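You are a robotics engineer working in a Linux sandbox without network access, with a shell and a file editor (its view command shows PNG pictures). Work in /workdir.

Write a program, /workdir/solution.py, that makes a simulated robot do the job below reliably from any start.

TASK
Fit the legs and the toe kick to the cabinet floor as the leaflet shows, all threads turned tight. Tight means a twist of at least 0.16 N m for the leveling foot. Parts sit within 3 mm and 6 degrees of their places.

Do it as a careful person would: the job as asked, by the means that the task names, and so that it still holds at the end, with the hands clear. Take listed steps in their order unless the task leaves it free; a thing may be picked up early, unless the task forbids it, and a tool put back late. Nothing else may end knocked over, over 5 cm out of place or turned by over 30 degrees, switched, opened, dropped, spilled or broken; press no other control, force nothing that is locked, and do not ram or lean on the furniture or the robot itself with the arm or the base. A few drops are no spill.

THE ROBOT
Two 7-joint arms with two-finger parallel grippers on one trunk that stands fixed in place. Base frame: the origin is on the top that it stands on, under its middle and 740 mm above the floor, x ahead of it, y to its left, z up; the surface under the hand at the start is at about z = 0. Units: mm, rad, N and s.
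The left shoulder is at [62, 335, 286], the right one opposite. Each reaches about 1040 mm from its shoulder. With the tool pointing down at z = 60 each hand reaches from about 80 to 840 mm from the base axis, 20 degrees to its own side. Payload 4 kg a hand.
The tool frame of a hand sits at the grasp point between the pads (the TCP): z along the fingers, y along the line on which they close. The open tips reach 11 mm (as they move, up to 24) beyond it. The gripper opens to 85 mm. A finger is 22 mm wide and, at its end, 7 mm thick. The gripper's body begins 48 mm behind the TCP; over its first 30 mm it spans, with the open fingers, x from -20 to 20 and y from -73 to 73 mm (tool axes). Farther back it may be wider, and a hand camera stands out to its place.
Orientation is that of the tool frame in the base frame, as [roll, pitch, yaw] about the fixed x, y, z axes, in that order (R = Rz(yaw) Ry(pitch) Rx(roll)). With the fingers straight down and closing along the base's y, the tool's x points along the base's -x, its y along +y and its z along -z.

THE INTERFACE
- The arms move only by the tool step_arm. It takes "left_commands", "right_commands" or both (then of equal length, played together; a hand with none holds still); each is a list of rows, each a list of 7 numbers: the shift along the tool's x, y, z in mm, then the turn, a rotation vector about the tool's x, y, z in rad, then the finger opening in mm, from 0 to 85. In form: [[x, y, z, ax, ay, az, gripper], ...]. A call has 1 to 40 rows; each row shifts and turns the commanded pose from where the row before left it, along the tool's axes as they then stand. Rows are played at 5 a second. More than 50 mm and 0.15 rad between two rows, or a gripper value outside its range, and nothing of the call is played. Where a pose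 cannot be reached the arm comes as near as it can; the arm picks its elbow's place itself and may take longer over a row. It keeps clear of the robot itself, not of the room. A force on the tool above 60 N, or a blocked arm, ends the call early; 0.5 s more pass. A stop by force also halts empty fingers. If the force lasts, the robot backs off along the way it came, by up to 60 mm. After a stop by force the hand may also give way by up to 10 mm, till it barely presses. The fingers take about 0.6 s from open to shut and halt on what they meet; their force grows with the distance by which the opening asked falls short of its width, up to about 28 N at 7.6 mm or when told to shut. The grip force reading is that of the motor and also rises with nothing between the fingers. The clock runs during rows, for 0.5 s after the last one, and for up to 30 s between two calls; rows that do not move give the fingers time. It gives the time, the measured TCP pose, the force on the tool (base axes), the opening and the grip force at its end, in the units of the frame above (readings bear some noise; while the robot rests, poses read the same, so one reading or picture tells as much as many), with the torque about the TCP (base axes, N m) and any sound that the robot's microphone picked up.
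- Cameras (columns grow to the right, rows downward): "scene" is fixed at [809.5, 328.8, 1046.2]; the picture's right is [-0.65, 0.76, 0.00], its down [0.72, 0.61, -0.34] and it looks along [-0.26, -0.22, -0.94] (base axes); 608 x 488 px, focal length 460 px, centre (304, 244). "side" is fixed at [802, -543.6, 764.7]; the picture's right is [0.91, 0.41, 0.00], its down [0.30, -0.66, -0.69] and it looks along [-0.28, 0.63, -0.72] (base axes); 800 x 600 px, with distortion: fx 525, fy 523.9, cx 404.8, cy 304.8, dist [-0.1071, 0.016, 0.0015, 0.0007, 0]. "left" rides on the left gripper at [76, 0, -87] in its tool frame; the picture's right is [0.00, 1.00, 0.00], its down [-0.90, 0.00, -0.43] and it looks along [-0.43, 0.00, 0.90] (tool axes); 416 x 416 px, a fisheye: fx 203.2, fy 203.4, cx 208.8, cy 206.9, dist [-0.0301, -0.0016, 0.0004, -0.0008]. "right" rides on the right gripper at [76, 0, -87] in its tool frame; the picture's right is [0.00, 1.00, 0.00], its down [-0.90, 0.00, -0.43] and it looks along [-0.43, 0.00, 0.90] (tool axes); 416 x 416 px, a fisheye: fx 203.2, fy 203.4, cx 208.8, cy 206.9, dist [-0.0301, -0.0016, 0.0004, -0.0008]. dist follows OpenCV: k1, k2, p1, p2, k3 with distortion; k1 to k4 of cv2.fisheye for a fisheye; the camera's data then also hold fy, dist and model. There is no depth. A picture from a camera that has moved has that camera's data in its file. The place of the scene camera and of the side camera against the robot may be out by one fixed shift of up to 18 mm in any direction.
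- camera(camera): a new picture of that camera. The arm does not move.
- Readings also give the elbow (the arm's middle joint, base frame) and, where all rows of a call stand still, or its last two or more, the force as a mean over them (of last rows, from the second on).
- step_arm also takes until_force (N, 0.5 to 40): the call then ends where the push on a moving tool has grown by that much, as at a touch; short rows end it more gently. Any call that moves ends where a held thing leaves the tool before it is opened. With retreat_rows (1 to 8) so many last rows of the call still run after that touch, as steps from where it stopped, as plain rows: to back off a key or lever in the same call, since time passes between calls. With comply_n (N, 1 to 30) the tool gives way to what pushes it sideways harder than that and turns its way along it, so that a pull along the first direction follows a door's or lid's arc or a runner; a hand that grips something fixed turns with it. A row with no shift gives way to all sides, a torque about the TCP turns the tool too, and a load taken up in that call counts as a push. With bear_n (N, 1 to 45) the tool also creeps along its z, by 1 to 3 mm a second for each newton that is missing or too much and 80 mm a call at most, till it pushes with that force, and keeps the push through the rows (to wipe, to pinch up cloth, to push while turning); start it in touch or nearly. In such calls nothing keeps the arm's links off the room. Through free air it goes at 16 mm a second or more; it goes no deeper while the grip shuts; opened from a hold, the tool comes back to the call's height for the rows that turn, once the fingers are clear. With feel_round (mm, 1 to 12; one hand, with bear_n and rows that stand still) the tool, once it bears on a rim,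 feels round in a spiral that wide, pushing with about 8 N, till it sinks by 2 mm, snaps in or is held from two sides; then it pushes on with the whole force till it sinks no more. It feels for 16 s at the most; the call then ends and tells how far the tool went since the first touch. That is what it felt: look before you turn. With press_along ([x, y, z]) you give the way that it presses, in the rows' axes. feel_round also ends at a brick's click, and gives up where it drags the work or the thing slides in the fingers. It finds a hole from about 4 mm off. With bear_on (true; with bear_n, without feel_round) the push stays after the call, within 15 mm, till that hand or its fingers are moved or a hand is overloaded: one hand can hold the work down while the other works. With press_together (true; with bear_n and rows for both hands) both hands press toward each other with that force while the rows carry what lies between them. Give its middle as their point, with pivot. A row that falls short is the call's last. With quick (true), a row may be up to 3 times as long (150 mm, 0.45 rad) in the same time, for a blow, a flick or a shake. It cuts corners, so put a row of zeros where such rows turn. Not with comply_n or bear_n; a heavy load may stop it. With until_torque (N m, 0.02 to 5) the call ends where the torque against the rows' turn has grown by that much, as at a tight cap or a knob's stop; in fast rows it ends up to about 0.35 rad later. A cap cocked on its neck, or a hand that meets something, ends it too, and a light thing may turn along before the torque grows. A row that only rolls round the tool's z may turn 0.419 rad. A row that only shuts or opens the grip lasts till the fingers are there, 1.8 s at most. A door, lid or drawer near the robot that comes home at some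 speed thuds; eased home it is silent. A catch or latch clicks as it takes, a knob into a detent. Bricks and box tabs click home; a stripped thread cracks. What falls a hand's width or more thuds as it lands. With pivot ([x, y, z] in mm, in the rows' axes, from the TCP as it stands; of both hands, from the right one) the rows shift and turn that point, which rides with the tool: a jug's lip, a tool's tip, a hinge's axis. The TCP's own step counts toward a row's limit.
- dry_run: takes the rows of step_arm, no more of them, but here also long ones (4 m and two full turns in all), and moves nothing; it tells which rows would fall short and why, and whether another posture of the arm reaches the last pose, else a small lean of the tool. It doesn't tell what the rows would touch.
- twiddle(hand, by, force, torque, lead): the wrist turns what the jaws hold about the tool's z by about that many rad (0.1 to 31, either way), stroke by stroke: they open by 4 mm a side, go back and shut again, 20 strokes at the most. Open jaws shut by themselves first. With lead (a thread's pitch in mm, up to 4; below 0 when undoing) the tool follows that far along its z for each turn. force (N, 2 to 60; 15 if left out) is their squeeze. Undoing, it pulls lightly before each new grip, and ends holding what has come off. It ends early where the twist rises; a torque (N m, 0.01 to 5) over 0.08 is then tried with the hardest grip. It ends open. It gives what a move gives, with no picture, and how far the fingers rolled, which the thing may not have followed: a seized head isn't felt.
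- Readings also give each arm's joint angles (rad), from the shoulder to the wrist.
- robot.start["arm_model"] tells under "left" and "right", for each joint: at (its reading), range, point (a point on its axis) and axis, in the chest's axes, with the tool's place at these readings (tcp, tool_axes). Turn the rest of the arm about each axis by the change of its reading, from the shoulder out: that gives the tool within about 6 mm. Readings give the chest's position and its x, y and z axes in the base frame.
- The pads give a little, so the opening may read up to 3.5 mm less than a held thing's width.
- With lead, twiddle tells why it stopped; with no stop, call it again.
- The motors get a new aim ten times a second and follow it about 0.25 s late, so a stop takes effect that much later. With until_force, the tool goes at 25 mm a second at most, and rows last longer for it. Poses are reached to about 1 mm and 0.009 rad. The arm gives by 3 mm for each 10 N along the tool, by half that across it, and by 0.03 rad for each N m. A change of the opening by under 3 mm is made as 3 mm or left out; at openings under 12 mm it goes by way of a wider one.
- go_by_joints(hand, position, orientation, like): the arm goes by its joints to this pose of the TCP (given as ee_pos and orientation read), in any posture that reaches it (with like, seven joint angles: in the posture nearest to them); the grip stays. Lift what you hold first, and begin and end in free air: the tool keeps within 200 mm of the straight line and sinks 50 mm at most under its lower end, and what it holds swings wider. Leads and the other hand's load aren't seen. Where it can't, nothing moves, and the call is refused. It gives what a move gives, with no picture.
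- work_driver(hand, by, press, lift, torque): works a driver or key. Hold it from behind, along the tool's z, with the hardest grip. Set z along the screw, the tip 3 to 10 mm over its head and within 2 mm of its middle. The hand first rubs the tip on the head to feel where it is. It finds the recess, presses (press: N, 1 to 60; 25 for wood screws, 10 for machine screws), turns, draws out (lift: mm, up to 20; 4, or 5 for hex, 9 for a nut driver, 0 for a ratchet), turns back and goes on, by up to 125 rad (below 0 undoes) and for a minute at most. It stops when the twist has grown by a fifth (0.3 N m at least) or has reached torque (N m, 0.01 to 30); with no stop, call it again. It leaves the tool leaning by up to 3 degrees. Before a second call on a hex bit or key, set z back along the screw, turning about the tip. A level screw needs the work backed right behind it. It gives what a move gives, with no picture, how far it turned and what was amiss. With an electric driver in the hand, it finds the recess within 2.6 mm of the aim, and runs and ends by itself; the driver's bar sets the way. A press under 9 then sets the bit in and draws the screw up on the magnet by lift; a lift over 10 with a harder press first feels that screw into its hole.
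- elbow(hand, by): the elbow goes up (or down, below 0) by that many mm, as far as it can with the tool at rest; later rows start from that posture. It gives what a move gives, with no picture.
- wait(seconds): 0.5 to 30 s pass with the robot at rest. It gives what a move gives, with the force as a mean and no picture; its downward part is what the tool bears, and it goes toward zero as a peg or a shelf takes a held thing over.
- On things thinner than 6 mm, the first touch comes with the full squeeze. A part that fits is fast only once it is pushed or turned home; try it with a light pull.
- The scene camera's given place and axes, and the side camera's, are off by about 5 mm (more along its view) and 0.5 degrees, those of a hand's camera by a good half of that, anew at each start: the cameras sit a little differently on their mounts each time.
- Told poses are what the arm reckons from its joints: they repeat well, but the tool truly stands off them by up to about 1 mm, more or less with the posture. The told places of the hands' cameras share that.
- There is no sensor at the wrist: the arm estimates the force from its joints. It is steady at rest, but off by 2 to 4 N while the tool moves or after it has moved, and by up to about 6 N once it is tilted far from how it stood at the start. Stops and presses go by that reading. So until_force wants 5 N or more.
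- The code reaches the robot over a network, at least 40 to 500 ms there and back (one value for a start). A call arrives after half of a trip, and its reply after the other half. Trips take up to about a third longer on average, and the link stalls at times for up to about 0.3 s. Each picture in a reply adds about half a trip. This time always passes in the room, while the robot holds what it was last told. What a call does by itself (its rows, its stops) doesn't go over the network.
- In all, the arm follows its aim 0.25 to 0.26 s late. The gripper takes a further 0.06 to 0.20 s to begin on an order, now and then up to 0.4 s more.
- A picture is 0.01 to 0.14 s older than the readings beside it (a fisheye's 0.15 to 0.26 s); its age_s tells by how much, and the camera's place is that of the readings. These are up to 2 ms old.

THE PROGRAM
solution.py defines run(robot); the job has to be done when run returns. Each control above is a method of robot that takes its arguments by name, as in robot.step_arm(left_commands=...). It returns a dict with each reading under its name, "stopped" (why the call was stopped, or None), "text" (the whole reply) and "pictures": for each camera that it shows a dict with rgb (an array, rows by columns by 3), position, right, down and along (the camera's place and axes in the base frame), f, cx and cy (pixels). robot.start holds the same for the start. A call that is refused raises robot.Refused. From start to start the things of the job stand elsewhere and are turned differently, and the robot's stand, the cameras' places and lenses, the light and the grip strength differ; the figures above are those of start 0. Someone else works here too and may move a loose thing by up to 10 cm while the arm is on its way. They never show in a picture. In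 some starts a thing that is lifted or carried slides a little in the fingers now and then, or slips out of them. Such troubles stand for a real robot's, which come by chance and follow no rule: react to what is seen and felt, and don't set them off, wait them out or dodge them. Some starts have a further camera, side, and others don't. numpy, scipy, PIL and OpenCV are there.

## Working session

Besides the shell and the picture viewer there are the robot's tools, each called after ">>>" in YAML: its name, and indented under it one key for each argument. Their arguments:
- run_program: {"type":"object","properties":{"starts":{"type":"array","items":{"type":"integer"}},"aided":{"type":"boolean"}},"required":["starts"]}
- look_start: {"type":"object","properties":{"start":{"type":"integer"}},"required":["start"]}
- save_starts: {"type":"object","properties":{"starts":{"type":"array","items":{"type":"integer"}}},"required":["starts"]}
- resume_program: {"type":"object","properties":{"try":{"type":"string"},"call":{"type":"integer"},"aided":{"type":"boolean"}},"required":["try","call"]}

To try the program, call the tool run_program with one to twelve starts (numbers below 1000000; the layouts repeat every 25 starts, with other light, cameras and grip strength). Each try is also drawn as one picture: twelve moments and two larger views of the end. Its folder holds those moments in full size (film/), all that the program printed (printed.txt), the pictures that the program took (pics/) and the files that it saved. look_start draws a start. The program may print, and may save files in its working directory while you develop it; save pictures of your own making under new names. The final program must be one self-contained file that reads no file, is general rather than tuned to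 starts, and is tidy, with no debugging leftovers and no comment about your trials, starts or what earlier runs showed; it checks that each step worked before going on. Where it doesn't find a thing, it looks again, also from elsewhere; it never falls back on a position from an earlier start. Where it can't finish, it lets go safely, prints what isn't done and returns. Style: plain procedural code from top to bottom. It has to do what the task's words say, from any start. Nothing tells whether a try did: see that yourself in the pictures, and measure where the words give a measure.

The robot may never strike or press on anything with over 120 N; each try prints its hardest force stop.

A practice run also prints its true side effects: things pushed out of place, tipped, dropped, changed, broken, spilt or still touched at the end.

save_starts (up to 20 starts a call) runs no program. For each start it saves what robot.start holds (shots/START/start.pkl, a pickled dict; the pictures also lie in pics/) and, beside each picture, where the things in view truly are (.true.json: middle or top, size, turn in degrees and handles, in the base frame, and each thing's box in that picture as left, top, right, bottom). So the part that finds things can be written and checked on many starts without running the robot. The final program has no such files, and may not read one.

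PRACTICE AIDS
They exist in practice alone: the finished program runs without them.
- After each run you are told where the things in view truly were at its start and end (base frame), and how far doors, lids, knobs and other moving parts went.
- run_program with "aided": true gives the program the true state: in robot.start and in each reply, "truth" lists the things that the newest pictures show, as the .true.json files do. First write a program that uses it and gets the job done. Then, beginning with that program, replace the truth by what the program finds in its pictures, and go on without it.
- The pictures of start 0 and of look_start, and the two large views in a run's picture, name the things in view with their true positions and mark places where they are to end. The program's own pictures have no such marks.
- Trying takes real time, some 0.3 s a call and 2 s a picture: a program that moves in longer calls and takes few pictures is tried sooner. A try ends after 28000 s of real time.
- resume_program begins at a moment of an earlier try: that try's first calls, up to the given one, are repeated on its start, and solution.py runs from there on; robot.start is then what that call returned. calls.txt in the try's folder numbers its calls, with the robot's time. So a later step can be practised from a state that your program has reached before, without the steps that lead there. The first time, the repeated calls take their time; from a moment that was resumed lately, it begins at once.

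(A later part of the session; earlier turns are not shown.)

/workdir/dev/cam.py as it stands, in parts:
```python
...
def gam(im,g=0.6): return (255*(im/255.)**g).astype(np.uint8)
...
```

>>> run_program:
  starts: [170,171,172,173,174,175,176,177,178,179,180,181]

```text
start 170: the program ran to its end; ended at 1340 s after 451 calls; force stops 0; side effects: none; picture: runs/041_start170/film.png
truly, at the start (base frame, mm): cabinet floor middle [523.0, -28.0, 23.0], turned 86.0 degrees; leg tube middle [659.0, -224.0, 45.0], turned 161.0 degrees; leg tube middle [325.0, -264.0, 45.0], turned 77.0 degrees; leg tube middle [469.0, -370.0, 49.0], turned 85.0 degrees; leg tube middle [658.0, -315.0, 45.0], turned 98.0 degrees; toe kick ring middle [592.0, 395.0, 44.0], turned 91.0 degrees; toe kick ring middle [507.0, 393.0, 44.0], turned 91.0 degrees; toe kick board middle [381.0, 296.0, 77.0], turned 91.0 degrees; leveling foot middle [319.0, 284.0, 18.0], turned 84.0 degrees; leveling foot middle [596.0, 310.0, 27.0], turned 91.0 degrees; leveling foot middle [512.0, 223.0, 27.0], turned 91.0 degrees; leveling foot middle [511.0, 308.0, 27.0], turned 91.0 degrees; foot rack middle [496.0, 308.0, 26.0], turned 91.0 degrees; leg stand middle [518.0, -329.0, 10.0], turned 85.0 degrees; cabinet leg leaflet middle [188.0, -5.0, 133.0], turned 86.0 degrees
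truly, at the end (base frame, mm): cabinet floor middle [523.0, -28.0, 23.0], turned 86.0 degrees; leg tube middle [459.0, 82.0, 63.0], turned -96.0 degrees; leg tube middle [443.0, -128.0, 63.0], turned 85.0 degrees; leg tube middle [587.0, -138.0, 63.0], turned 175.0 degrees; leg tube middle [603.0, 71.0, 63.0], turned 86.0 degrees; toe kick ring middle [594.0, -139.0, 50.0], turned 86.0 degrees; toe kick ring middle [610.0, 71.0, 50.0], turned 86.0 degrees; toe kick board middle [633.0, -36.0, 61.0], turned 86.0 degrees; leveling foot middle [459.0, 82.0, 101.0], turned -21.0 degrees; leveling foot middle [587.0, -138.0, 101.0], turned 96.0 degrees; leveling foot middle [443.0, -128.0, 101.0], turned -3.0 degrees; leveling foot middle [603.0, 71.0, 101.0], turned 70.0 degrees; foot rack middle [496.0, 308.0, 26.0], turned 91.0 degrees; leg stand middle [518.0, -329.0, 10.0], turned 85.0 degrees

start 171: the program ran to its end; ended at 1081 s after 411 calls; force stops 0; side effects: none; picture: runs/041_start171/film.png
truly, at the start (base frame, mm): cabinet floor middle [478.0, -34.0, 23.0], turned 89.0 degrees; leg tube middle [659.0, -274.0, 45.0], turned -116.0 degrees; leg tube middle [688.0, 31.0, 45.0], turned 44.0 degrees; leg tube middle [465.0, -365.0, 49.0], turned 90.0 degrees; leg tube middle [655.0, -119.0, 45.0], turned -96.0 degrees; toe kick ring middle [598.0, 390.0, 44.0], turned 90.0 degrees; toe kick ring middle [513.0, 390.0, 44.0], turned 90.0 degrees; toe kick board middle [385.0, 295.0, 77.0], turned 90.0 degrees; leveling foot middle [608.0, 518.0, 21.0], turned 174.0 degrees; leveling foot middle [600.0, 305.0, 27.0], turned 90.0 degrees; leveling foot middle [675.0, 321.0, 21.0], turned -111.0 degrees; leveling foot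 middle [515.0, 305.0, 27.0], turned 90.0 degrees; foot rack middle [500.0, 305.0, 26.0], turned 90.0 degrees; cabinet leg leaflet middle [186.0, -58.0, 133.0], turned 91.0 degrees; leg stand middle [510.0, -320.0, 10.0], turned 90.0 degrees
truly, at the end (base frame, mm): cabinet floor middle [478.0, -34.0, 23.0], turned 89.0 degrees; leg tube middle [408.0, 73.0, 63.0], turned -91.0 degrees; leg tube middle [547.0, -141.0, 63.0], turned -3.0 degrees; leg tube middle [403.0, -138.0, 63.0], turned 179.0 degrees; leg tube middle [552.0, 69.0, 63.0], turned 178.0 degrees; toe kick ring middle [554.0, -141.0, 50.0], turned 89.0 degrees; toe kick ring middle [559.0, 69.0, 50.0], turned 89.0 degrees; toe kick board middle [587.0, -38.0, 61.0], turned 89.0 degrees; leveling foot middle [547.0, -141.0, 101.0], turned 42.0 degrees; leveling foot middle [408.0, 73.0, 101.0], turned 74.0 degrees; leveling foot middle [403.0, -138.0, 101.0], turned 179.0 degrees; leveling foot middle [552.0, 69.0, 101.0], turned 72.0 degrees; foot rack middle [500.0, 305.0, 26.0], turned 90.0 degrees; leg stand middle [510.0, -320.0, 10.0], turned 90.0 degrees

start 172: the program ran to its end; ended at 1071 s after 403 calls; force stops 0; side effects: none; picture: runs/041_start172/film.png
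truly, at the start (base frame, mm): cabinet floor middle [496.0, -42.0, 23.0], turned 87.0 degrees; leg tube middle [530.0, -491.0, 45.0], turned -63.0 degrees; leg tube middle [653.0, -359.0, 45.0], turned 45.0 degrees; leg tube middle [465.0, -365.0, 49.0], turned 90.0 degrees; leg tube middle [634.0, -454.0, 45.0], turned -61.0 degrees; toe kick ring middle [598.0, 390.0, 44.0], turned 90.0 degrees; toe kick ring middle [513.0, 390.0, 44.0], turned 90.0 degrees; toe kick board middle [385.0, 295.0, 77.0], turned 90.0 degrees; leveling foot middle [600.0, 220.0, 27.0], turned 90.0 degrees; leveling foot middle [676.0, 337.0, 21.0], turned -157.0 degrees; leveling foot middle [254.0, 329.0, 21.0], turned -150.0 degrees; leveling foot middle [515.0, 305.0, 27.0], turned 90.0 degrees; cabinet leg leaflet middle [193.0, -54.0, 133.0], turned 94.0 degrees; foot rack middle [500.0, 305.0, 26.0], turned 90.0 degrees; leg stand middle [510.0, -320.0, 10.0], turned 90.0 degrees
truly, at the end (base frame, mm): cabinet floor middle [496.0, -42.0, 23.0], turned 87.0 degrees; leg tube middle [429.0, 66.0, 63.0], turned -3.0 degrees; leg tube middle [419.0, -143.0, 63.0], turned -3.0 degrees; leg tube middle [563.0, -150.0, 63.0], turned 87.0 degrees; leg tube middle [573.0, 60.0, 63.0], turned -93.0 degrees; toe kick ring middle [571.0, -150.0, 50.0], turned 87.0 degrees; toe kick ring middle [581.0, 59.0, 50.0], turned 87.0 degrees; toe kick board middle [607.0, -47.0, 61.0], turned 87.0 degrees; leveling foot middle [563.0, -150.0, 101.0], turned 102.0 degrees; leveling foot middle [419.0, -143.0, 101.0], turned 102.0 degrees; leveling foot middle [429.0, 66.0, 101.0], turned -168.0 degrees; leveling foot middle [573.0, 60.0, 101.0], turned 73.0 degrees; foot rack middle [500.0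, 305.0, 26.0], turned 90.0 degrees; leg stand middle [510.0, -320.0, 10.0], turned 90.0 degrees

start 173: the program ran to its end; ended at 1229 s after 476 calls; force stops 0; side effects: none; picture: runs/041_start173/film.png
truly, at the start (base frame, mm): cabinet floor middle [510.0, 30.0, 23.0], turned 90.0 degrees; leg tube middle [445.0, -457.0, 45.0], turned -135.0 degrees; leg tube middle [348.0, -189.0, 45.0], turned 31.0 degrees; leg tube middle [465.0, -315.0, 49.0], turned 90.0 degrees; leg tube middle [619.0, -344.0, 45.0], turned 177.0 degrees; toe kick ring middle [597.0, 440.0, 44.0], turned 90.0 degrees; toe kick ring middle [512.0, 440.0, 44.0], turned 90.0 degrees; toe kick board middle [385.0, 345.0, 77.0], turned 90.0 degrees; leveling foot middle [600.0, 270.0, 27.0], turned 90.0 degrees; leveling foot middle [583.0, 563.0, 21.0], turned 1.0 degrees; leveling foot middle [515.0, 270.0, 27.0], turned 90.0 degrees; leveling foot middle [515.0, 355.0, 27.0], turned 90.0 degrees; foot rack middle [500.0, 355.0, 26.0], turned 90.0 degrees; leg stand middle [510.0, -270.0, 10.0], turned 90.0 degrees; cabinet leg leaflet middle [202.0, 38.0, 133.0], turned 87.0 degrees
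truly, at the end (base frame, mm): cabinet floor middle [510.0, 30.0, 23.0], turned 90.0 degrees; leg tube middle [438.0, 135.0, 63.0], turned 0.0 degrees; leg tube middle [438.0, -75.0, 63.0], turned 89.0 degrees; leg tube middle [582.0, -75.0, 63.0], turned 90.0 degrees; leg tube middle [582.0, 135.0, 63.0], turned -90.0 degrees; toe kick ring middle [590.0, -75.0, 50.0], turned 90.0 degrees; toe kick ring middle [590.0, 135.0, 50.0], turned 90.0 degrees; toe kick board middle [621.0, 31.0, 61.0], turned 90.0 degrees; leveling foot middle [582.0, -75.0, 101.0], turned 60.0 degrees; leveling foot middle [438.0, -75.0, 101.0], turned -138.0 degrees; leveling foot middle [582.0, 135.0, 101.0], turned 74.0 degrees; leveling foot middle [438.0, 135.0, 101.0], turned 74.0 degrees; foot rack middle [500.0, 355.0, 26.0], turned 90.0 degrees; leg stand middle [510.0, -270.0, 10.0], turned 90.0 degrees

start 174: the program ran to its end; ended at 1168 s after 404 calls; force stops 0; side effects: none; picture: runs/041_start174/film.png
truly, at the start (base frame, mm): cabinet floor middle [482.0, 12.0, 23.0], turned 85.0 degrees; leg tube middle [255.0, -394.0, 45.0], turned 120.0 degrees; leg tube middle [589.0, -268.0, 45.0], turned -160.0 degrees; leg tube middle [415.0, -315.0, 49.0], turned 90.0 degrees; leg tube middle [463.0, -477.0, 45.0], turned -178.0 degrees; toe kick ring middle [548.0, 440.0, 44.0], turned 90.0 degrees; toe kick ring middle [463.0, 440.0, 44.0], turned 90.0 degrees; toe kick board middle [335.0, 345.0, 77.0], turned 90.0 degrees; leveling foot middle [550.0, 270.0, 27.0], turned 90.0 degrees; leveling foot middle [442.0, 551.0, 21.0], turned -169.0 degrees; leveling foot middle [179.0, 293.0, 21.0], turned -24.0 degrees; leveling foot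 middle [465.0, 355.0, 27.0], turned 90.0 degrees; cabinet leg leaflet middle [169.0, -2.0, 133.0], turned 93.0 degrees; foot rack middle [450.0, 355.0, 26.0], turned 90.0 degrees; leg stand middle [460.0, -270.0, 10.0], turned 90.0 degrees
truly, at the end (base frame, mm): cabinet floor middle [483.0, 12.0, 23.0], turned 85.0 degrees; leg tube middle [402.0, -86.0, 63.0], turned 176.0 degrees; leg tube middle [564.0, 110.0, 63.0], turned 175.0 degrees; leg tube middle [545.0, -100.0, 63.0], turned 175.0 degrees; leg tube middle [420.0, 123.0, 63.0], turned -5.0 degrees; toe kick ring middle [553.0, -100.0, 50.0], turned 85.0 degrees; toe kick ring middle [571.0, 109.0, 50.0], turned 85.0 degrees; toe kick board middle [593.0, 2.0, 61.0], turned 85.0 degrees; leveling foot middle [564.0, 110.0, 101.0], turned 69.0 degrees; leveling foot middle [545.0, -100.0, 101.0], turned -140.0 degrees; leveling foot middle [420.0, 123.0, 101.0], turned -49.0 degrees; leveling foot middle [402.0, -86.0, 101.0], turned -4.0 degrees; foot rack middle [450.0, 355.0, 26.0], turned 90.0 degrees; leg stand middle [460.0, -270.0, 10.0], turned 90.0 degrees

start 175: the program ran to its end; ended at 1111 s after 406 calls; force stops 0; side effects: none; picture: runs/041_start175/film.png
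truly, at the start (base frame, mm): cabinet floor middle [521.0, 7.0, 23.0], turned 94.0 degrees; leg tube middle [360.0, -251.0, 45.0], turned 4.0 degrees; leg tube middle [619.0, -199.0, 45.0], turned 101.0 degrees; leg tube middle [465.0, -315.0, 49.0], turned 90.0 degrees; leg tube middle [644.0, -323.0, 45.0], turned -86.0 degrees; toe kick ring middle [598.0, 440.0, 44.0], turned 90.0 degrees; toe kick ring middle [513.0, 440.0, 44.0], turned 90.0 degrees; toe kick board middle [385.0, 345.0, 77.0], turned 90.0 degrees; leveling foot middle [586.0, 557.0, 21.0], turned -37.0 degrees; leveling foot middle [232.0, 374.0, 21.0], turned 169.0 degrees; leveling foot middle [415.0, 553.0, 21.0], turned -152.0 degrees; leveling foot middle [515.0, 355.0, 27.0], turned 90.0 degrees; cabinet leg leaflet middle [195.0, 48.0, 133.0], turned 93.0 degrees; foot rack middle [500.0, 355.0, 26.0], turned 90.0 degrees; leg stand middle [510.0, -270.0, 10.0], turned 90.0 degrees
truly, at the end (base frame, mm): cabinet floor middle [521.0, 7.0, 23.0], turned 94.0 degrees; leg tube middle [456.0, -103.0, 63.0], turned 94.0 degrees; leg tube middle [441.0, 107.0, 63.0], turned -177.0 degrees; leg tube middle [600.0, -92.0, 63.0], turned 94.0 degrees; leg tube middle [585.0, 117.0, 63.0], turned -86.0 degrees; toe kick ring middle [593.0, 118.0, 50.0], turned 94.0 degrees; toe kick ring middle [608.0, -91.0, 50.0], turned 94.0 degrees; toe kick board middle [631.0, 16.0, 61.0], turned 94.0 degrees; leveling foot middle [600.0, -92.0, 101.0], turned -176.0 degrees; leveling foot middle [441.0, 107.0, 101.0], turned 169.0 degrees; leveling foot middle [456.0, -103.0, 101.0], turned 64.0 degrees; leveling foot middle [585.0, 117.0, 101.0], turned 78.0 degrees; foot rack middle [500.0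, 355.0, 26.0], turned 90.0 degrees; leg stand middle [510.0, -270.0, 10.0], turned 90.0 degrees

start 176: the program ran to its end; ended at 1406 s after 454 calls; force stops 0; side effects: none; picture: runs/041_start176/film.png
truly, at the start (base frame, mm): cabinet floor middle [495.0, -43.0, 23.0], turned 91.0 degrees; leg tube middle [649.0, -337.0, 45.0], turned 153.0 degrees; leg tube middle [676.0, -230.0, 45.0], turned -59.0 degrees; leg tube middle [465.0, -365.0, 49.0], turned 90.0 degrees; leg tube middle [329.0, -394.0, 16.0], turned 96.0 degrees; toe kick ring middle [598.0, 390.0, 44.0], turned 90.0 degrees; toe kick ring middle [513.0, 390.0, 44.0], turned 90.0 degrees; toe kick board middle [385.0, 295.0, 77.0], turned 90.0 degrees; leveling foot middle [661.0, 210.0, 26.0], turned -167.0 degrees; leveling foot middle [527.0, 470.0, 21.0], turned -2.0 degrees; leveling foot middle [320.0, 247.0, 18.0], turned 73.0 degrees; leveling foot middle [515.0, 305.0, 27.0], turned 90.0 degrees; foot rack middle [500.0, 305.0, 26.0], turned 90.0 degrees; cabinet leg leaflet middle [203.0, -50.0, 133.0], turned 89.0 degrees; leg stand middle [510.0, -320.0, 10.0], turned 90.0 degrees
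truly, at the end (base frame, mm): cabinet floor middle [495.0, -43.0, 23.0], turned 91.0 degrees; leg tube middle [422.0, 60.0, 63.0], turned 180.0 degrees; leg tube middle [566.0, 63.0, 63.0], turned -89.0 degrees; leg tube middle [569.0, -147.0, 63.0], turned -180.0 degrees; leg tube middle [425.0, -150.0, 63.0], turned -179.0 degrees; toe kick ring middle [574.0, 63.0, 50.0], turned 91.0 degrees; toe kick ring middle [577.0, -147.0, 50.0], turned 91.0 degrees; toe kick board middle [607.0, -42.0, 61.0], turned 91.0 degrees; leveling foot middle [569.0, -147.0, 101.0], turned 167.0 degrees; leveling foot middle [425.0, -150.0, 101.0], turned -164.0 degrees; leveling foot middle [422.0, 60.0, 101.0], turned -15.0 degrees; leveling foot middle [566.0, 63.0, 101.0], turned 76.0 degrees; foot rack middle [500.0, 305.0, 26.0], turned 90.0 degrees; leg stand middle [510.0, -320.0, 10.0], turned 90.0 degrees

start 177: the program ran to its end; ended at 1267 s after 504 calls; force stops 0; side effects: none; picture: runs/041_start177/film.png
truly, at the start (base frame, mm): cabinet floor middle [462.0, 11.0, 23.0], turned 91.0 degrees; leg tube middle [211.0, -316.0, 45.0], turned -72.0 degrees; leg tube middle [617.0, -249.0, 45.0], turned -176.0 degrees; leg tube middle [420.0, -302.0, 49.0], turned 90.0 degrees; leg tube middle [354.0, -396.0, 45.0], turned 11.0 degrees; toe kick ring middle [547.0, 440.0, 44.0], turned 90.0 degrees; toe kick ring middle [462.0, 440.0, 44.0], turned 90.0 degrees; toe kick board middle [335.0, 345.0, 77.0], turned 90.0 degrees; leveling foot middle [233.0, 347.0, 21.0], turned 81.0 degrees; leveling foot middle [482.0, 526.0, 21.0], turned -3.0 degrees; leveling foot middle [583.0, 568.0, 21.0], turned -86.0 degrees; leveling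 foot middle [465.0, 355.0, 27.0], turned 90.0 degrees; foot rack middle [450.0, 355.0, 26.0], turned 90.0 degrees; leg stand middle [464.0, -256.0, 10.0], turned 90.0 degrees; cabinet leg leaflet middle [181.0, -8.0, 133.0], turned 86.0 degrees
truly, at the end (base frame, mm): cabinet floor middle [461.0, 11.0, 23.0], turned 91.0 degrees; leg tube middle [391.0, -94.0, 63.0], turned -90.0 degrees; leg tube middle [532.0, 117.0, 63.0], turned 179.0 degrees; leg tube middle [388.0, 116.0, 63.0], turned -91.0 degrees; leg tube middle [535.0, -93.0, 63.0], turned -1.0 degrees; toe kick ring middle [542.0, -93.0, 50.0], turned 90.0 degrees; toe kick ring middle [540.0, 117.0, 50.0], turned 90.0 degrees; toe kick board middle [572.0, 13.0, 61.0], turned 90.0 degrees; leveling foot middle [388.0, 116.0, 101.0], turned 31.0 degrees; leveling foot middle [535.0, -93.0, 101.0], turned -14.0 degrees; leveling foot middle [532.0, 117.0, 101.0], turned 125.0 degrees; leveling foot middle [391.0, -94.0, 101.0], turned 75.0 degrees; foot rack middle [450.0, 355.0, 26.0], turned 90.0 degrees; leg stand middle [464.0, -256.0, 10.0], turned 90.0 degrees

start 178: the program ran to its end; ended at 1266 s after 429 calls; force stops 0; side effects: none; picture: runs/041_start178/film.png
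truly, at the start (base frame, mm): cabinet floor middle [519.0, -45.0, 23.0], turned 90.0 degrees; leg tube middle [355.0, -313.0, 45.0], turned -60.0 degrees; leg tube middle [653.0, -328.0, 45.0], turned -78.0 degrees; leg tube middle [465.0, -365.0, 49.0], turned 90.0 degrees; leg tube middle [604.0, -487.0, 45.0], turned 141.0 degrees; toe kick ring middle [598.0, 390.0, 44.0], turned 90.0 degrees; toe kick ring middle [513.0, 390.0, 44.0], turned 90.0 degrees; toe kick board middle [385.0, 295.0, 77.0], turned 90.0 degrees; leveling foot middle [307.0, 337.0, 24.0], turned 83.0 degrees; leveling foot middle [600.0, 305.0, 27.0], turned 90.0 degrees; leveling foot middle [218.0, 272.0, 21.0], turned -136.0 degrees; leveling foot middle [515.0, 305.0, 27.0], turned 90.0 degrees; foot rack middle [500.0, 305.0, 26.0], turned 90.0 degrees; cabinet leg leaflet middle [205.0, -36.0, 133.0], turned 92.0 degrees; leg stand middle [510.0, -320.0, 10.0], turned 90.0 degrees
truly, at the end (base frame, mm): cabinet floor middle [519.0, -46.0, 23.0], turned 90.0 degrees; leg tube middle [448.0, -151.0, 63.0], turned -90.0 degrees; leg tube middle [446.0, 59.0, 63.0], turned -1.0 degrees; leg tube middle [592.0, -150.0, 63.0], turned 89.0 degrees; leg tube middle [590.0, 60.0, 63.0], turned 90.0 degrees; toe kick ring middle [599.0, -150.0, 50.0], turned 90.0 degrees; toe kick ring middle [598.0, 60.0, 50.0], turned 90.0 degrees; toe kick board middle [630.0, -45.0, 61.0], turned 90.0 degrees; leveling foot middle [446.0, 59.0, 101.0], turned -166.0 degrees; leveling foot middle [592.0, -150.0, 101.0], turned 103.0 degrees; leveling foot middle [590.0, 60.0, 101.0], turned 135.0 degrees; leveling foot middle [448.0, -151.0, 101.0], turned 76.0 degrees; foot rack middle [500.0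, 305.0, 26.0], turned 90.0 degrees; leg stand middle [510.0, -320.0, 10.0], turned 90.0 degrees

start 179: the program ran to its end; ended at 1222 s after 455 calls; force stops 0; side effects: none; picture: runs/041_start179/film.png
truly, at the start (base frame, mm): cabinet floor middle [527.0, -32.0, 23.0], turned 90.0 degrees; leg tube middle [495.0, -544.0, 45.0], turned 83.0 degrees; leg tube middle [641.0, -238.0, 45.0], turned -26.0 degrees; leg tube middle [465.0, -365.0, 49.0], turned 90.0 degrees; leg tube middle [400.0, -378.0, 45.0], turned -170.0 degrees; toe kick ring middle [598.0, 390.0, 44.0], turned 90.0 degrees; toe kick ring middle [513.0, 390.0, 44.0], turned 90.0 degrees; toe kick board middle [385.0, 295.0, 77.0], turned 90.0 degrees; leveling foot middle [662.0, 185.0, 26.0], turned -2.0 degrees; leveling foot middle [662.0, 272.0, 26.0], turned -162.0 degrees; leveling foot middle [263.0, 334.0, 21.0], turned -2.0 degrees; leveling foot middle [515.0, 305.0, 27.0], turned 90.0 degrees; foot rack middle [500.0, 305.0, 26.0], turned 90.0 degrees; cabinet leg leaflet middle [200.0, 10.0, 133.0], turned 87.0 degrees; leg stand middle [510.0, -320.0, 10.0], turned 90.0 degrees
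truly, at the end (base frame, mm): cabinet floor middle [526.0, -33.0, 23.0], turned 90.0 degrees; leg tube middle [454.0, 73.0, 63.0], turned 180.0 degrees; leg tube middle [599.0, 72.0, 63.0], turned 0.0 degrees; leg tube middle [598.0, -138.0, 63.0], turned -179.0 degrees; leg tube middle [454.0, -137.0, 63.0], turned -91.0 degrees; toe kick ring middle [605.0, -138.0, 50.0], turned 90.0 degrees; toe kick ring middle [606.0, 72.0, 50.0], turned 90.0 degrees; toe kick board middle [637.0, -33.0, 61.0], turned 90.0 degrees; leveling foot middle [598.0, -138.0, 101.0], turned -44.0 degrees; leveling foot middle [599.0, 72.0, 101.0], turned -165.0 degrees; leveling foot middle [454.0, 73.0, 101.0], turned -15.0 degrees; leveling foot middle [454.0, -137.0, 101.0], turned -1.0 degrees; foot rack middle [500.0, 305.0, 26.0], turned 90.0 degrees; leg stand middle [510.0, -320.0, 10.0], turned 90.0 degrees

start 180: the program ran to its end; ended at 1049 s after 411 calls; force stops 0; side effects: none; picture: runs/041_start180/film.png
truly, at the start (base frame, mm): cabinet floor middle [508.0, -39.0, 23.0], turned 89.0 degrees; leg tube middle [270.0, -301.0, 45.0], turned -79.0 degrees; leg tube middle [658.0, -361.0, 45.0], turned 139.0 degrees; leg tube middle [465.0, -365.0, 49.0], turned 90.0 degrees; leg tube middle [538.0, -482.0, 45.0], turned 16.0 degrees; toe kick ring middle [598.0, 390.0, 44.0], turned 90.0 degrees; toe kick ring middle [513.0, 390.0, 44.0], turned 90.0 degrees; toe kick board middle [385.0, 295.0, 77.0], turned 90.0 degrees; leveling foot middle [292.0, 275.0, 21.0], turned -82.0 degrees; leveling foot middle [600.0, 305.0, 27.0], turned 90.0 degrees; leveling foot middle [515.0, 220.0, 27.0], turned 90.0 degrees; leveling foot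 middle [515.0, 305.0, 27.0], turned 90.0 degrees; foot rack middle [500.0, 305.0, 26.0], turned 90.0 degrees; cabinet leg leaflet middle [189.0, -5.0, 133.0], turned 96.0 degrees; leg stand middle [510.0, -320.0, 10.0], turned 90.0 degrees
truly, at the end (base frame, mm): cabinet floor middle [508.0, -39.0, 23.0], turned 89.0 degrees; leg tube middle [435.0, -143.0, 63.0], turned -92.0 degrees; leg tube middle [581.0, 65.0, 63.0], turned 90.0 degrees; leg tube middle [579.0, -145.0, 63.0], turned 179.0 degrees; leg tube middle [437.0, 66.0, 63.0], turned 88.0 degrees; toe kick ring middle [587.0, -145.0, 50.0], turned 89.0 degrees; toe kick ring middle [590.0, 65.0, 50.0], turned 89.0 degrees; toe kick board middle [620.0, -40.0, 61.0], turned 89.0 degrees; leveling foot middle [437.0, 66.0, 101.0], turned -109.0 degrees; leveling foot middle [579.0, -145.0, 101.0], turned 105.0 degrees; leveling foot middle [435.0, -143.0, 101.0], turned 74.0 degrees; leveling foot middle [581.0, 65.0, 101.0], turned 75.0 degrees; foot rack middle [500.0, 305.0, 26.0], turned 90.0 degrees; leg stand middle [510.0, -320.0, 10.0], turned 90.0 degrees

start 181: the program ran to its end; ended at 1079 s after 396 calls; force stops 0; side effects: none; picture: runs/041_start181/film.png
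truly, at the start (base frame, mm): cabinet floor middle [465.0, 14.0, 23.0], turned 96.0 degrees; leg tube middle [555.0, -437.0, 45.0], turned 68.0 degrees; leg tube middle [611.0, -257.0, 45.0], turned 23.0 degrees; leg tube middle [415.0, -315.0, 49.0], turned 90.0 degrees; leg tube middle [295.0, -276.0, 45.0], turned 104.0 degrees; toe kick ring middle [548.0, 440.0, 44.0], turned 90.0 degrees; toe kick ring middle [463.0, 440.0, 44.0], turned 90.0 degrees; toe kick board middle [335.0, 345.0, 77.0], turned 90.0 degrees; leveling foot middle [550.0, 270.0, 27.0], turned 90.0 degrees; leveling foot middle [550.0, 355.0, 27.0], turned 90.0 degrees; leveling foot middle [458.0, 521.0, 21.0], turned -131.0 degrees; leveling foot middle [465.0, 355.0, 27.0], turned 90.0 degrees; foot rack middle [450.0, 355.0, 26.0], turned 90.0 degrees; leg stand middle [460.0, -270.0, 10.0], turned 90.0 degrees; cabinet leg leaflet middle [173.0, 49.0, 133.0], turned 91.0 degrees
truly, at the end (base frame, mm): cabinet floor middle [465.0, 14.0, 23.0], turned 96.0 degrees; leg tube middle [527.0, 126.0, 63.0], turned -174.0 degrees; leg tube middle [383.0, 112.0, 63.0], turned 95.0 degrees; leg tube middle [547.0, -83.0, 63.0], turned -176.0 degrees; leg tube middle [403.0, -97.0, 63.0], turned 96.0 degrees; toe kick ring middle [555.0, -83.0, 50.0], turned 96.0 degrees; toe kick ring middle [535.0, 127.0, 50.0], turned 95.0 degrees; toe kick board middle [576.0, 26.0, 61.0], turned 95.0 degrees; leveling foot middle [527.0, 126.0, 101.0], turned 81.0 degrees; leveling foot middle [383.0, 112.0, 101.0], turned -39.0 degrees; leveling foot middle [403.0, -97.0, 101.0], turned 171.0 degrees; leveling foot middle [547.0, -83.0, 101.0], turned 78.0 degrees; foot rack middle [450.0,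 355.0, 26.0], turned 90.0 degrees; leg stand middle [460.0, -270.0, 10.0], turned 90.0 degrees
```

```bash
cd /workdir; for d in runs/041_*; do echo "$(basename $d) printed=$(wc -c < $d/printed.txt) twiddles=$(grep -c twiddle $d/calls.txt) calls=$(wc -l < $d/calls.txt) same=$(cmp -s $d/solution.py solution.py && echo yes)"; done; head -3 runs/041_start177/calls.txt; grep -v -E "^[0-9]+ [0-9.]+ s (camera|step_arm|go_by_joints|twiddle)$" runs/041_*/calls.txt | head
python3 - <<'E'
import numpy as np
# floor, tubes, rings, board at the end
D={170:([(459,82),(443,-128),(587,-138),(603,71)],[(594,-139),(610,71)],(633,-36)),
171:([(408,73),(547,-141),(403,-138),(552,69)],[(554,-141),(559,69)],(587,-38)),
172:([(429,66),(419,-143),(563,-150),(573,60)],[(571,-150),(581,59)],(607,-47)),
173:([(438,135),(438,-75),(582,-75),(582,135)],[(590,-75),(590,135)],(621,31)),
174:([(402,-86),(564,110),(545,-100),(420,123)],[(553,-100),(571,109)],(593,2)),
175:([(456,-103),(441,107),(600,-92),(585,117)],[(593,118),(608,-91)],(631,16)),
176:([(422,60),(566,63),(569,-147),(425,-150)],[(574,63),(577,-147)],(607,-42)),
177:([(391,-94),(532,117),(388,116),(535,-93)],[(542,-93),(540,117)],(572,13)),
178:([(448,-151),(446,59),(592,-150),(590,60)],[(599,-150),(598,60)],(630,-45)),
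179:([(454,73),(599,72),(598,-138),(454,-137)],[(605,-138),(606,72)],(637,-33)),
180:([(435,-143),(581,65),(579,-145),(437,66)],[(587,-145),(590,65)],(620,-40)),
181:([(527,126),(383,112),(547,-83),(403,-97)],[(555,-83),(535,127)],(576,26))}
for s,(T,R,B) in D.items():
    z=np.array([complex(*t) for t in T]); c=z.mean(); n=np.sign((z-c).real)*72+1j*np.sign((z-c).imag)*105; r=((z-c)*n.conj()).sum(); r/=abs(r)
    loc=lambda p:(complex(*p)-c)/r
    print(s,'tubes %.1f'%np.abs((z-c)/r-n).max(),'rings %.1f'%max(abs(loc(p)-(79.5+105j*np.sign(loc(p).imag))) for p in R),'board %.1f'%abs(loc(B)-110.55))
E
```

```text
041_start170 printed=0 twiddles=8 calls=451 same=yes
041_start171 printed=0 twiddles=8 calls=411 same=yes
041_start172 printed=0 twiddles=8 calls=403 same=yes
041_start173 printed=0 twiddles=8 calls=476 same=yes
041_start174 printed=0 twiddles=8 calls=404 same=yes
041_start175 printed=0 twiddles=8 calls=406 same=yes
041_start176 printed=0 twiddles=8 calls=454 same=yes
041_start177 printed=0 twiddles=8 calls=504 same=yes
041_start178 printed=0 twiddles=8 calls=429 same=yes
041_start179 printed=0 twiddles=8 calls=455 same=yes
041_start180 printed=0 twiddles=8 calls=411 same=yes
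041_start181 printed=0 twiddles=8 calls=396 same=yes
1 8.2 s go_by_joints
2 15.4 s go_by_joints
3 20.6 s go_by_joints
170 tubes 0.6 rings 0.5 board 0.6
171 tubes 0.6 rings 0.5 board 1.5
172 tubes 0.5 rings 0.8 board 0.6
173 tubes 0.0 rings 0.5 board 1.1
174 tubes 0.7 rings 0.5 board 0.2
175 tubes 0.4 rings 1.0 board 0.8
176 tubes 0.4 rings 0.8 board 1.0
177 tubes 0.4 rings 0.5 board 0.2
178 tubes 0.2 rings 0.5 board 0.6
179 tubes 0.7 rings 0.4 board 0.2
180 tubes 0.5 rings 1.5 board 1.5
181 tubes 0.4 rings 1.0 board 1.3
```

View /workdir/runs/041_start177/film.png

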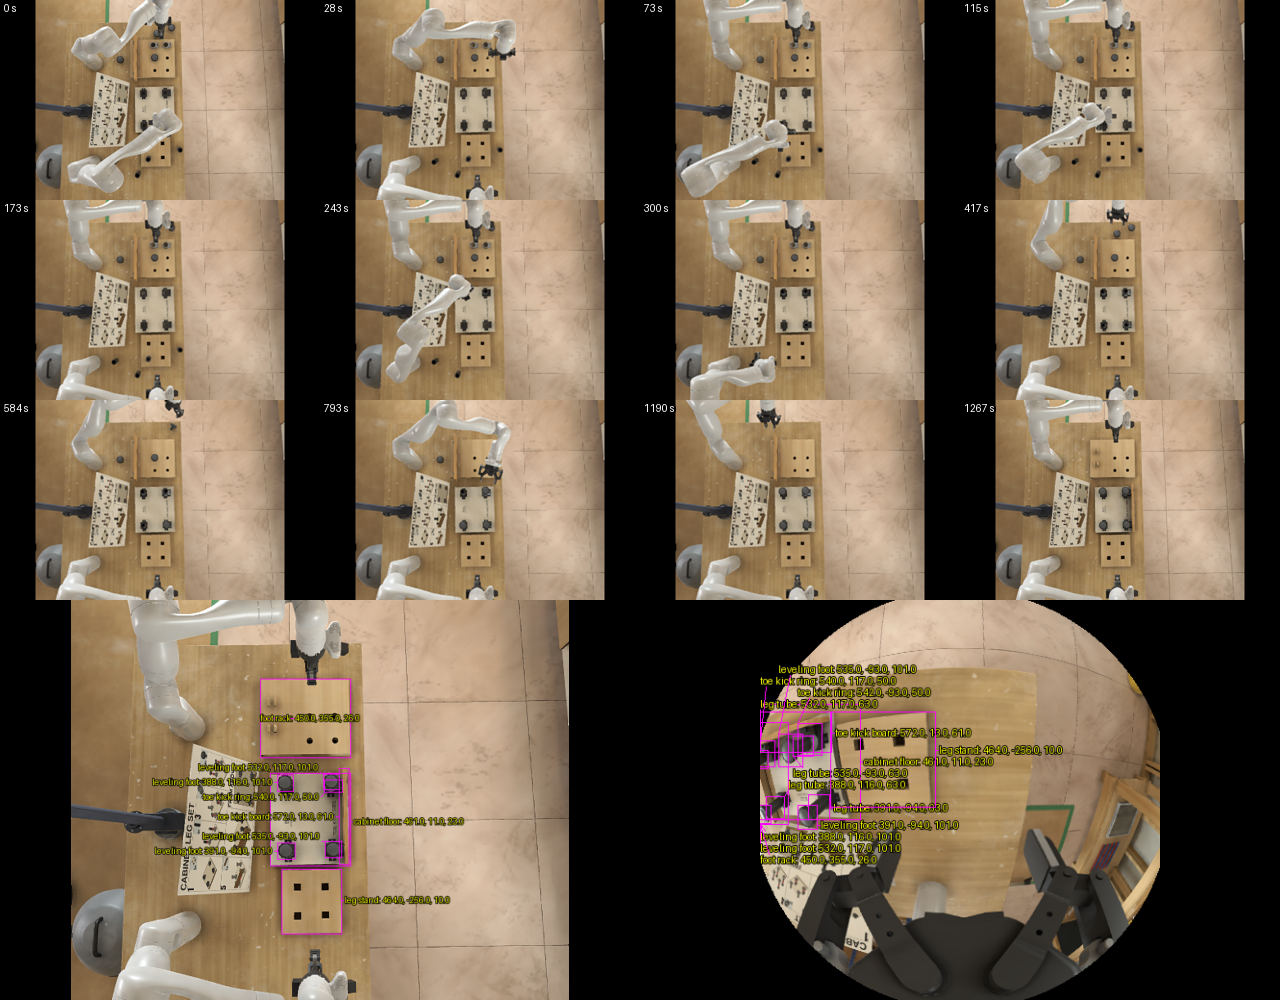

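```bash
cd /workdir; python3 - <<'E'
import glob
for s in (171,170,173,176,177,178,179):
    L=[l.split() for l in open(f'runs/041_start{s}/calls.txt')]
    out='';seg=''
    for n,t,_,c in L:
        if int(n)<=62: continue
        ch={'camera':'C','step_arm':'.','go_by_joints':'j','twiddle':'T'}[c]
        if int(n)%40==0: out+=f'[{n}:{float(t):.0f}]'
        out+=ch
    print(s,out,'\n')
E
ls runs/041_start177/pics | head -4; ls runs/041_start177/pics | wc -l; cat runs/041_start177/pics/$(ls runs/041_start177/pics | grep json | sed -n 40p)
```

```text
171 jCjj.CjC.jC......[80:199]j.C......C.j.CjCjC......j.C........C.j.C[120:272]jCjC.....j.C.......C.jj.CjC.jC......j.C.[160:345].......C.j.CjC.jC......j.C......C.j.CjCj[200:406]C......j.C........C.j.CjC.jC.....j.C....[240:471]...C.jC....TT..Cj.CjC.jC......j.C......C[280:620].j.jC...TT..C.jj.CjC.jC.....j.C.......C.[320:771]jC.....TT..Cj.CjC.jC.....j.C.......C.jC.[360:914]....TT..CjCjCj.C.j.C.j.C.....j.C...C....[400:1065]......C.jC.j 

170 jCjj.CjC.jC.....j[80:221].C........C.j.CjCjC.....j.C.......C.j.Cj[120:287]CjC......j.C........C.j.CjCjC......j.C..[160:358]......C.jjCjC.jC.....j.C.......C.j.CjCjC[200:433].....j..jCjCjCjCjCjC.jC.....j.C........C[240:518].j.CjC.jC.....j.C.......C.j.jC.....TT..C[280:675].jj.CjC.jC.....j.C.......C.jC...TT..Cj.C[320:840]jC.jC.....j.C......C.jC....TT..C.jj.CjC.[360:1065]j.C.....j.C...jCjC.j.C....jC.......C.jC.[400:1151]....TT..C.jjCjCj.C.j.C.j.C.....j.C...C..[440:1321]......C.jC.j 

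173 jCjj.CjC.jC......[80:199]j.C........C.j.CjCjC.....j.C........C.j.[120:253]CjCjC.....j.C........C.j.CjCjC....jC....[160:331]....C.jj.CjC.jC...jCjCjCjCjCjCjCjCjCjCjC[200:411]jC.jjCjCjCjCjCjCjCjCjj.CjC.jC......j.C..[240:511]......C.j.CjCjC......jCjCjCjCjC.....j.C.[280:586]......C.j.CjC.jC.....j.C.......C.jC.....[320:711]TT..Cj.CjC.jC.....j.C.....C.j.jC.....TT.[360:882].C.jjCjC.jC.....j.C.......C.jC.....TT..C[400:1033]jCjC.jC....jC.......C.jC.....TT..CjCjCj.[440:1175]C.j.C.j.C.....j.C...C..........C.jC.j 

176 jCjj.CjC.jC.....j[80:222].C........C.j.CjCjC.....j.C......C.j.CjC[120:287]jC.....j.C........C.j.CjCjC.....j.C...jC[160:398]jC.j.C......j.C.......C.jjCjC.jC.....j.C[200:480].......C.j.CjCjC.....j.C.......C.j.CjC.j[240:552]C.....j.C.....C.jC.....TT..Cj.CjC.jC....[280:709]..j.C.....C.j.jC....TT..C.jj.CjC.jC.....[320:872]j.C.......C.jC...TT..Cj.CjC.jj.CjC.j.j.C[360:1123].....j.C...jCjC.jj.CjC.jC.....jC.......C[400:1210].jC....TT..C.jjCjCj.C.j.C.j.C.....j.C...[440:1383]C........C.jC.j 

177 jCjj.CjC.jC.....j[80:201].C......C.j.CjCjC.....j.C........C.j.CjC[120:266]jC.....j.C........C.j.CjCjC.....j.C.....[160:322]..C.jjCjC.jC......j.C......C.j.CjCjC....[200:389].j.C........C.j.CjC.jC.....j.C.......C.j[240:450]C...TT..Cj.CjC.jC....j....j.CjCjCjCj.CjC[280:618]jC.....j.C......C.jC....TT..C.j.C.....j.[320:768]C...................C.j.C.....TT..Cj.CjC[360:914].j.C.....j.C.......C.jC...TT..CjCjCjCjCj[400:1066]CjCjCjCjCjCjCjC.jjCjCjCjCjCjCjCjCjjCjCj.[440:1162]C.j.C.j.C......jCjCjCjCjCjCj.C.j.C.j.C..[480:1228]..j.C...C..........C.jC.j 

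178 jCjj.CjC.jC.....j[80:217].C.......C.j.CjCjC.....j.C........C.j.Cj[120:279]CjC.....j.C........C.j.CjCjC.....j.C....[160:370]..C.jj.CjC.jC.....j.C........C.j.CjCjC..[200:441]...j.C........C.j.CjC.jC.....j.C.....C.j[240:515].jC....TT..C.jj.CjC.jC......j.C.......C.[280:671]jC.....TT..Cj.CjC.jC.....j.C.......C.jC.[320:824]....TT..Cj.CjC.j.C.....j.C...jCjCjCjC.j.[360:1059]C.....j.C.....C.jC.....TT..CjCjCj.C.j.C.[400:1217]j.C.....j.C...C.........C.jC.j 

179 jCjj.CjC.jC.....j[80:204]..jCjCjCjCjC.....j..jCjCjCjC.jj.CjC.jC..[120:324]..jC........C.jj.CjC.jC......j.C......C.[160:399]j.CjCjC.....j.C........C.j.CjCjC.....j.C[200:463]........C.jj.CjC.jC......j.C.......C.j.C[240:538]jCjC.....j.C........C.j.CjC.jC.....j.C..[280:602].....C.j.jC.....TT..C.jj.CjC.jC.....j.C.[320:755]......C.jC.....TT..Cj.CjC.jC......j.C...[360:901]....C.jC.....TT..Cj.CjC.jC.....j.C......[400:1049].C.jC....TT..CjCjCj.C.j.C.j.C.....j.C...[440:1200]C..........CjC.j 

000_left.json
000_left.png
000_right.json
000_right.png
270
{"position": [546.5, -300.7, 221.7], "right": [0.0021, -1.0, 0.003], "down": [-0.7576, 0.0003, 0.6528], "along": [-0.6528, -0.0037, -0.7575], "f": 203.2, "cx": 208.8, "cy": 206.9, "fy": 203.4, "dist": [-0.0301, -0.0016, 0.0004, -0.0008], "model": "fisheye", "age_s": 0.167}
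```

```bash
cd /workdir/dev; cat > t46.py <<'E'
import glob,sys,cv2,numpy as np
from cam import gam
def pics(s):
    L=[l.split() for l in open(f'/workdir/runs/041_start{s}/calls.txt')]; C=[(int(n),float(t)) for n,t,_,c in L if c=='camera']
    P=sorted(f for f in glob.glob(f'/workdir/runs/041_start{s}/pics/*.png') if not f.split('/')[-1].startswith('000')); assert len(P)==len(C),(len(P),len(C)); return list(zip(C,P))
rows=[]
for a in sys.argv[1:]:
    s,ns=a.split(':'); P=pics(s); row=[]
    for n in map(int,ns.split(',')):
        (m,t),f=min(P,key=lambda p:abs(p[0][0]-n)); row.append(cv2.putText(cv2.resize(gam(cv2.imread(f),0.7),(300,300)),f'{s} #{m} {t:.0f}s',(3,18),0,0.55,(0,255,0),2))
    rows.append(np.hstack(row))
cv2.imwrite('/workdir/v.png',np.vstack(rows))
E
python3 t46.py 177:255,257,272,274,276 177:391,393,395,447,454 177:456,458,460,464,474 179:73,84,86,99,101 170:199,209,211,215,219
```

```text
(no output)
```

View /workdir/v.png

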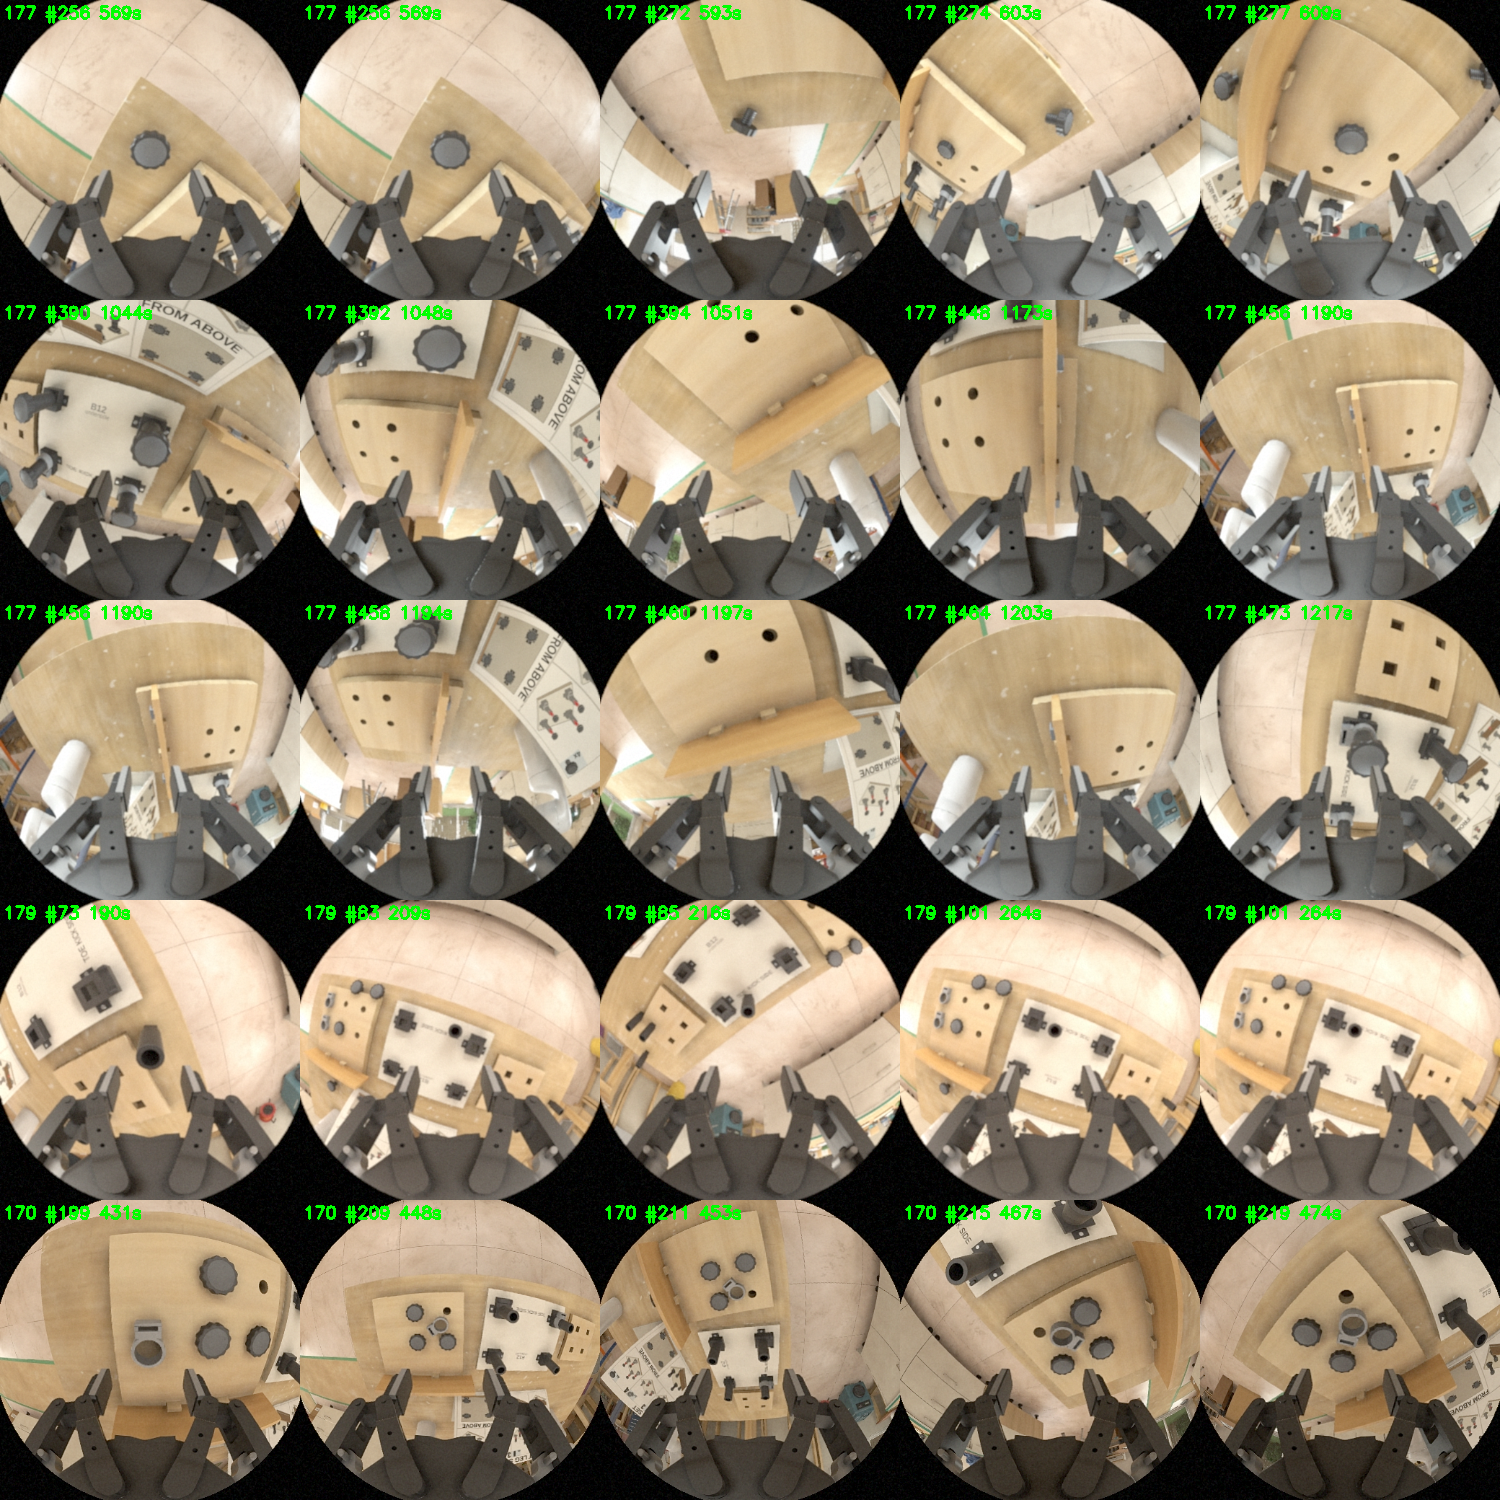

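```bash
cd /workdir/dev; python3 t46.py 173:172,175,179,184,186 173:188,232,237,262,270 178:366,372,374,376,378; cd ..; cmp solution.py dev/final_041.py && echo "solution.py is the tested file"
```

```text
solution.py is the tested file
```

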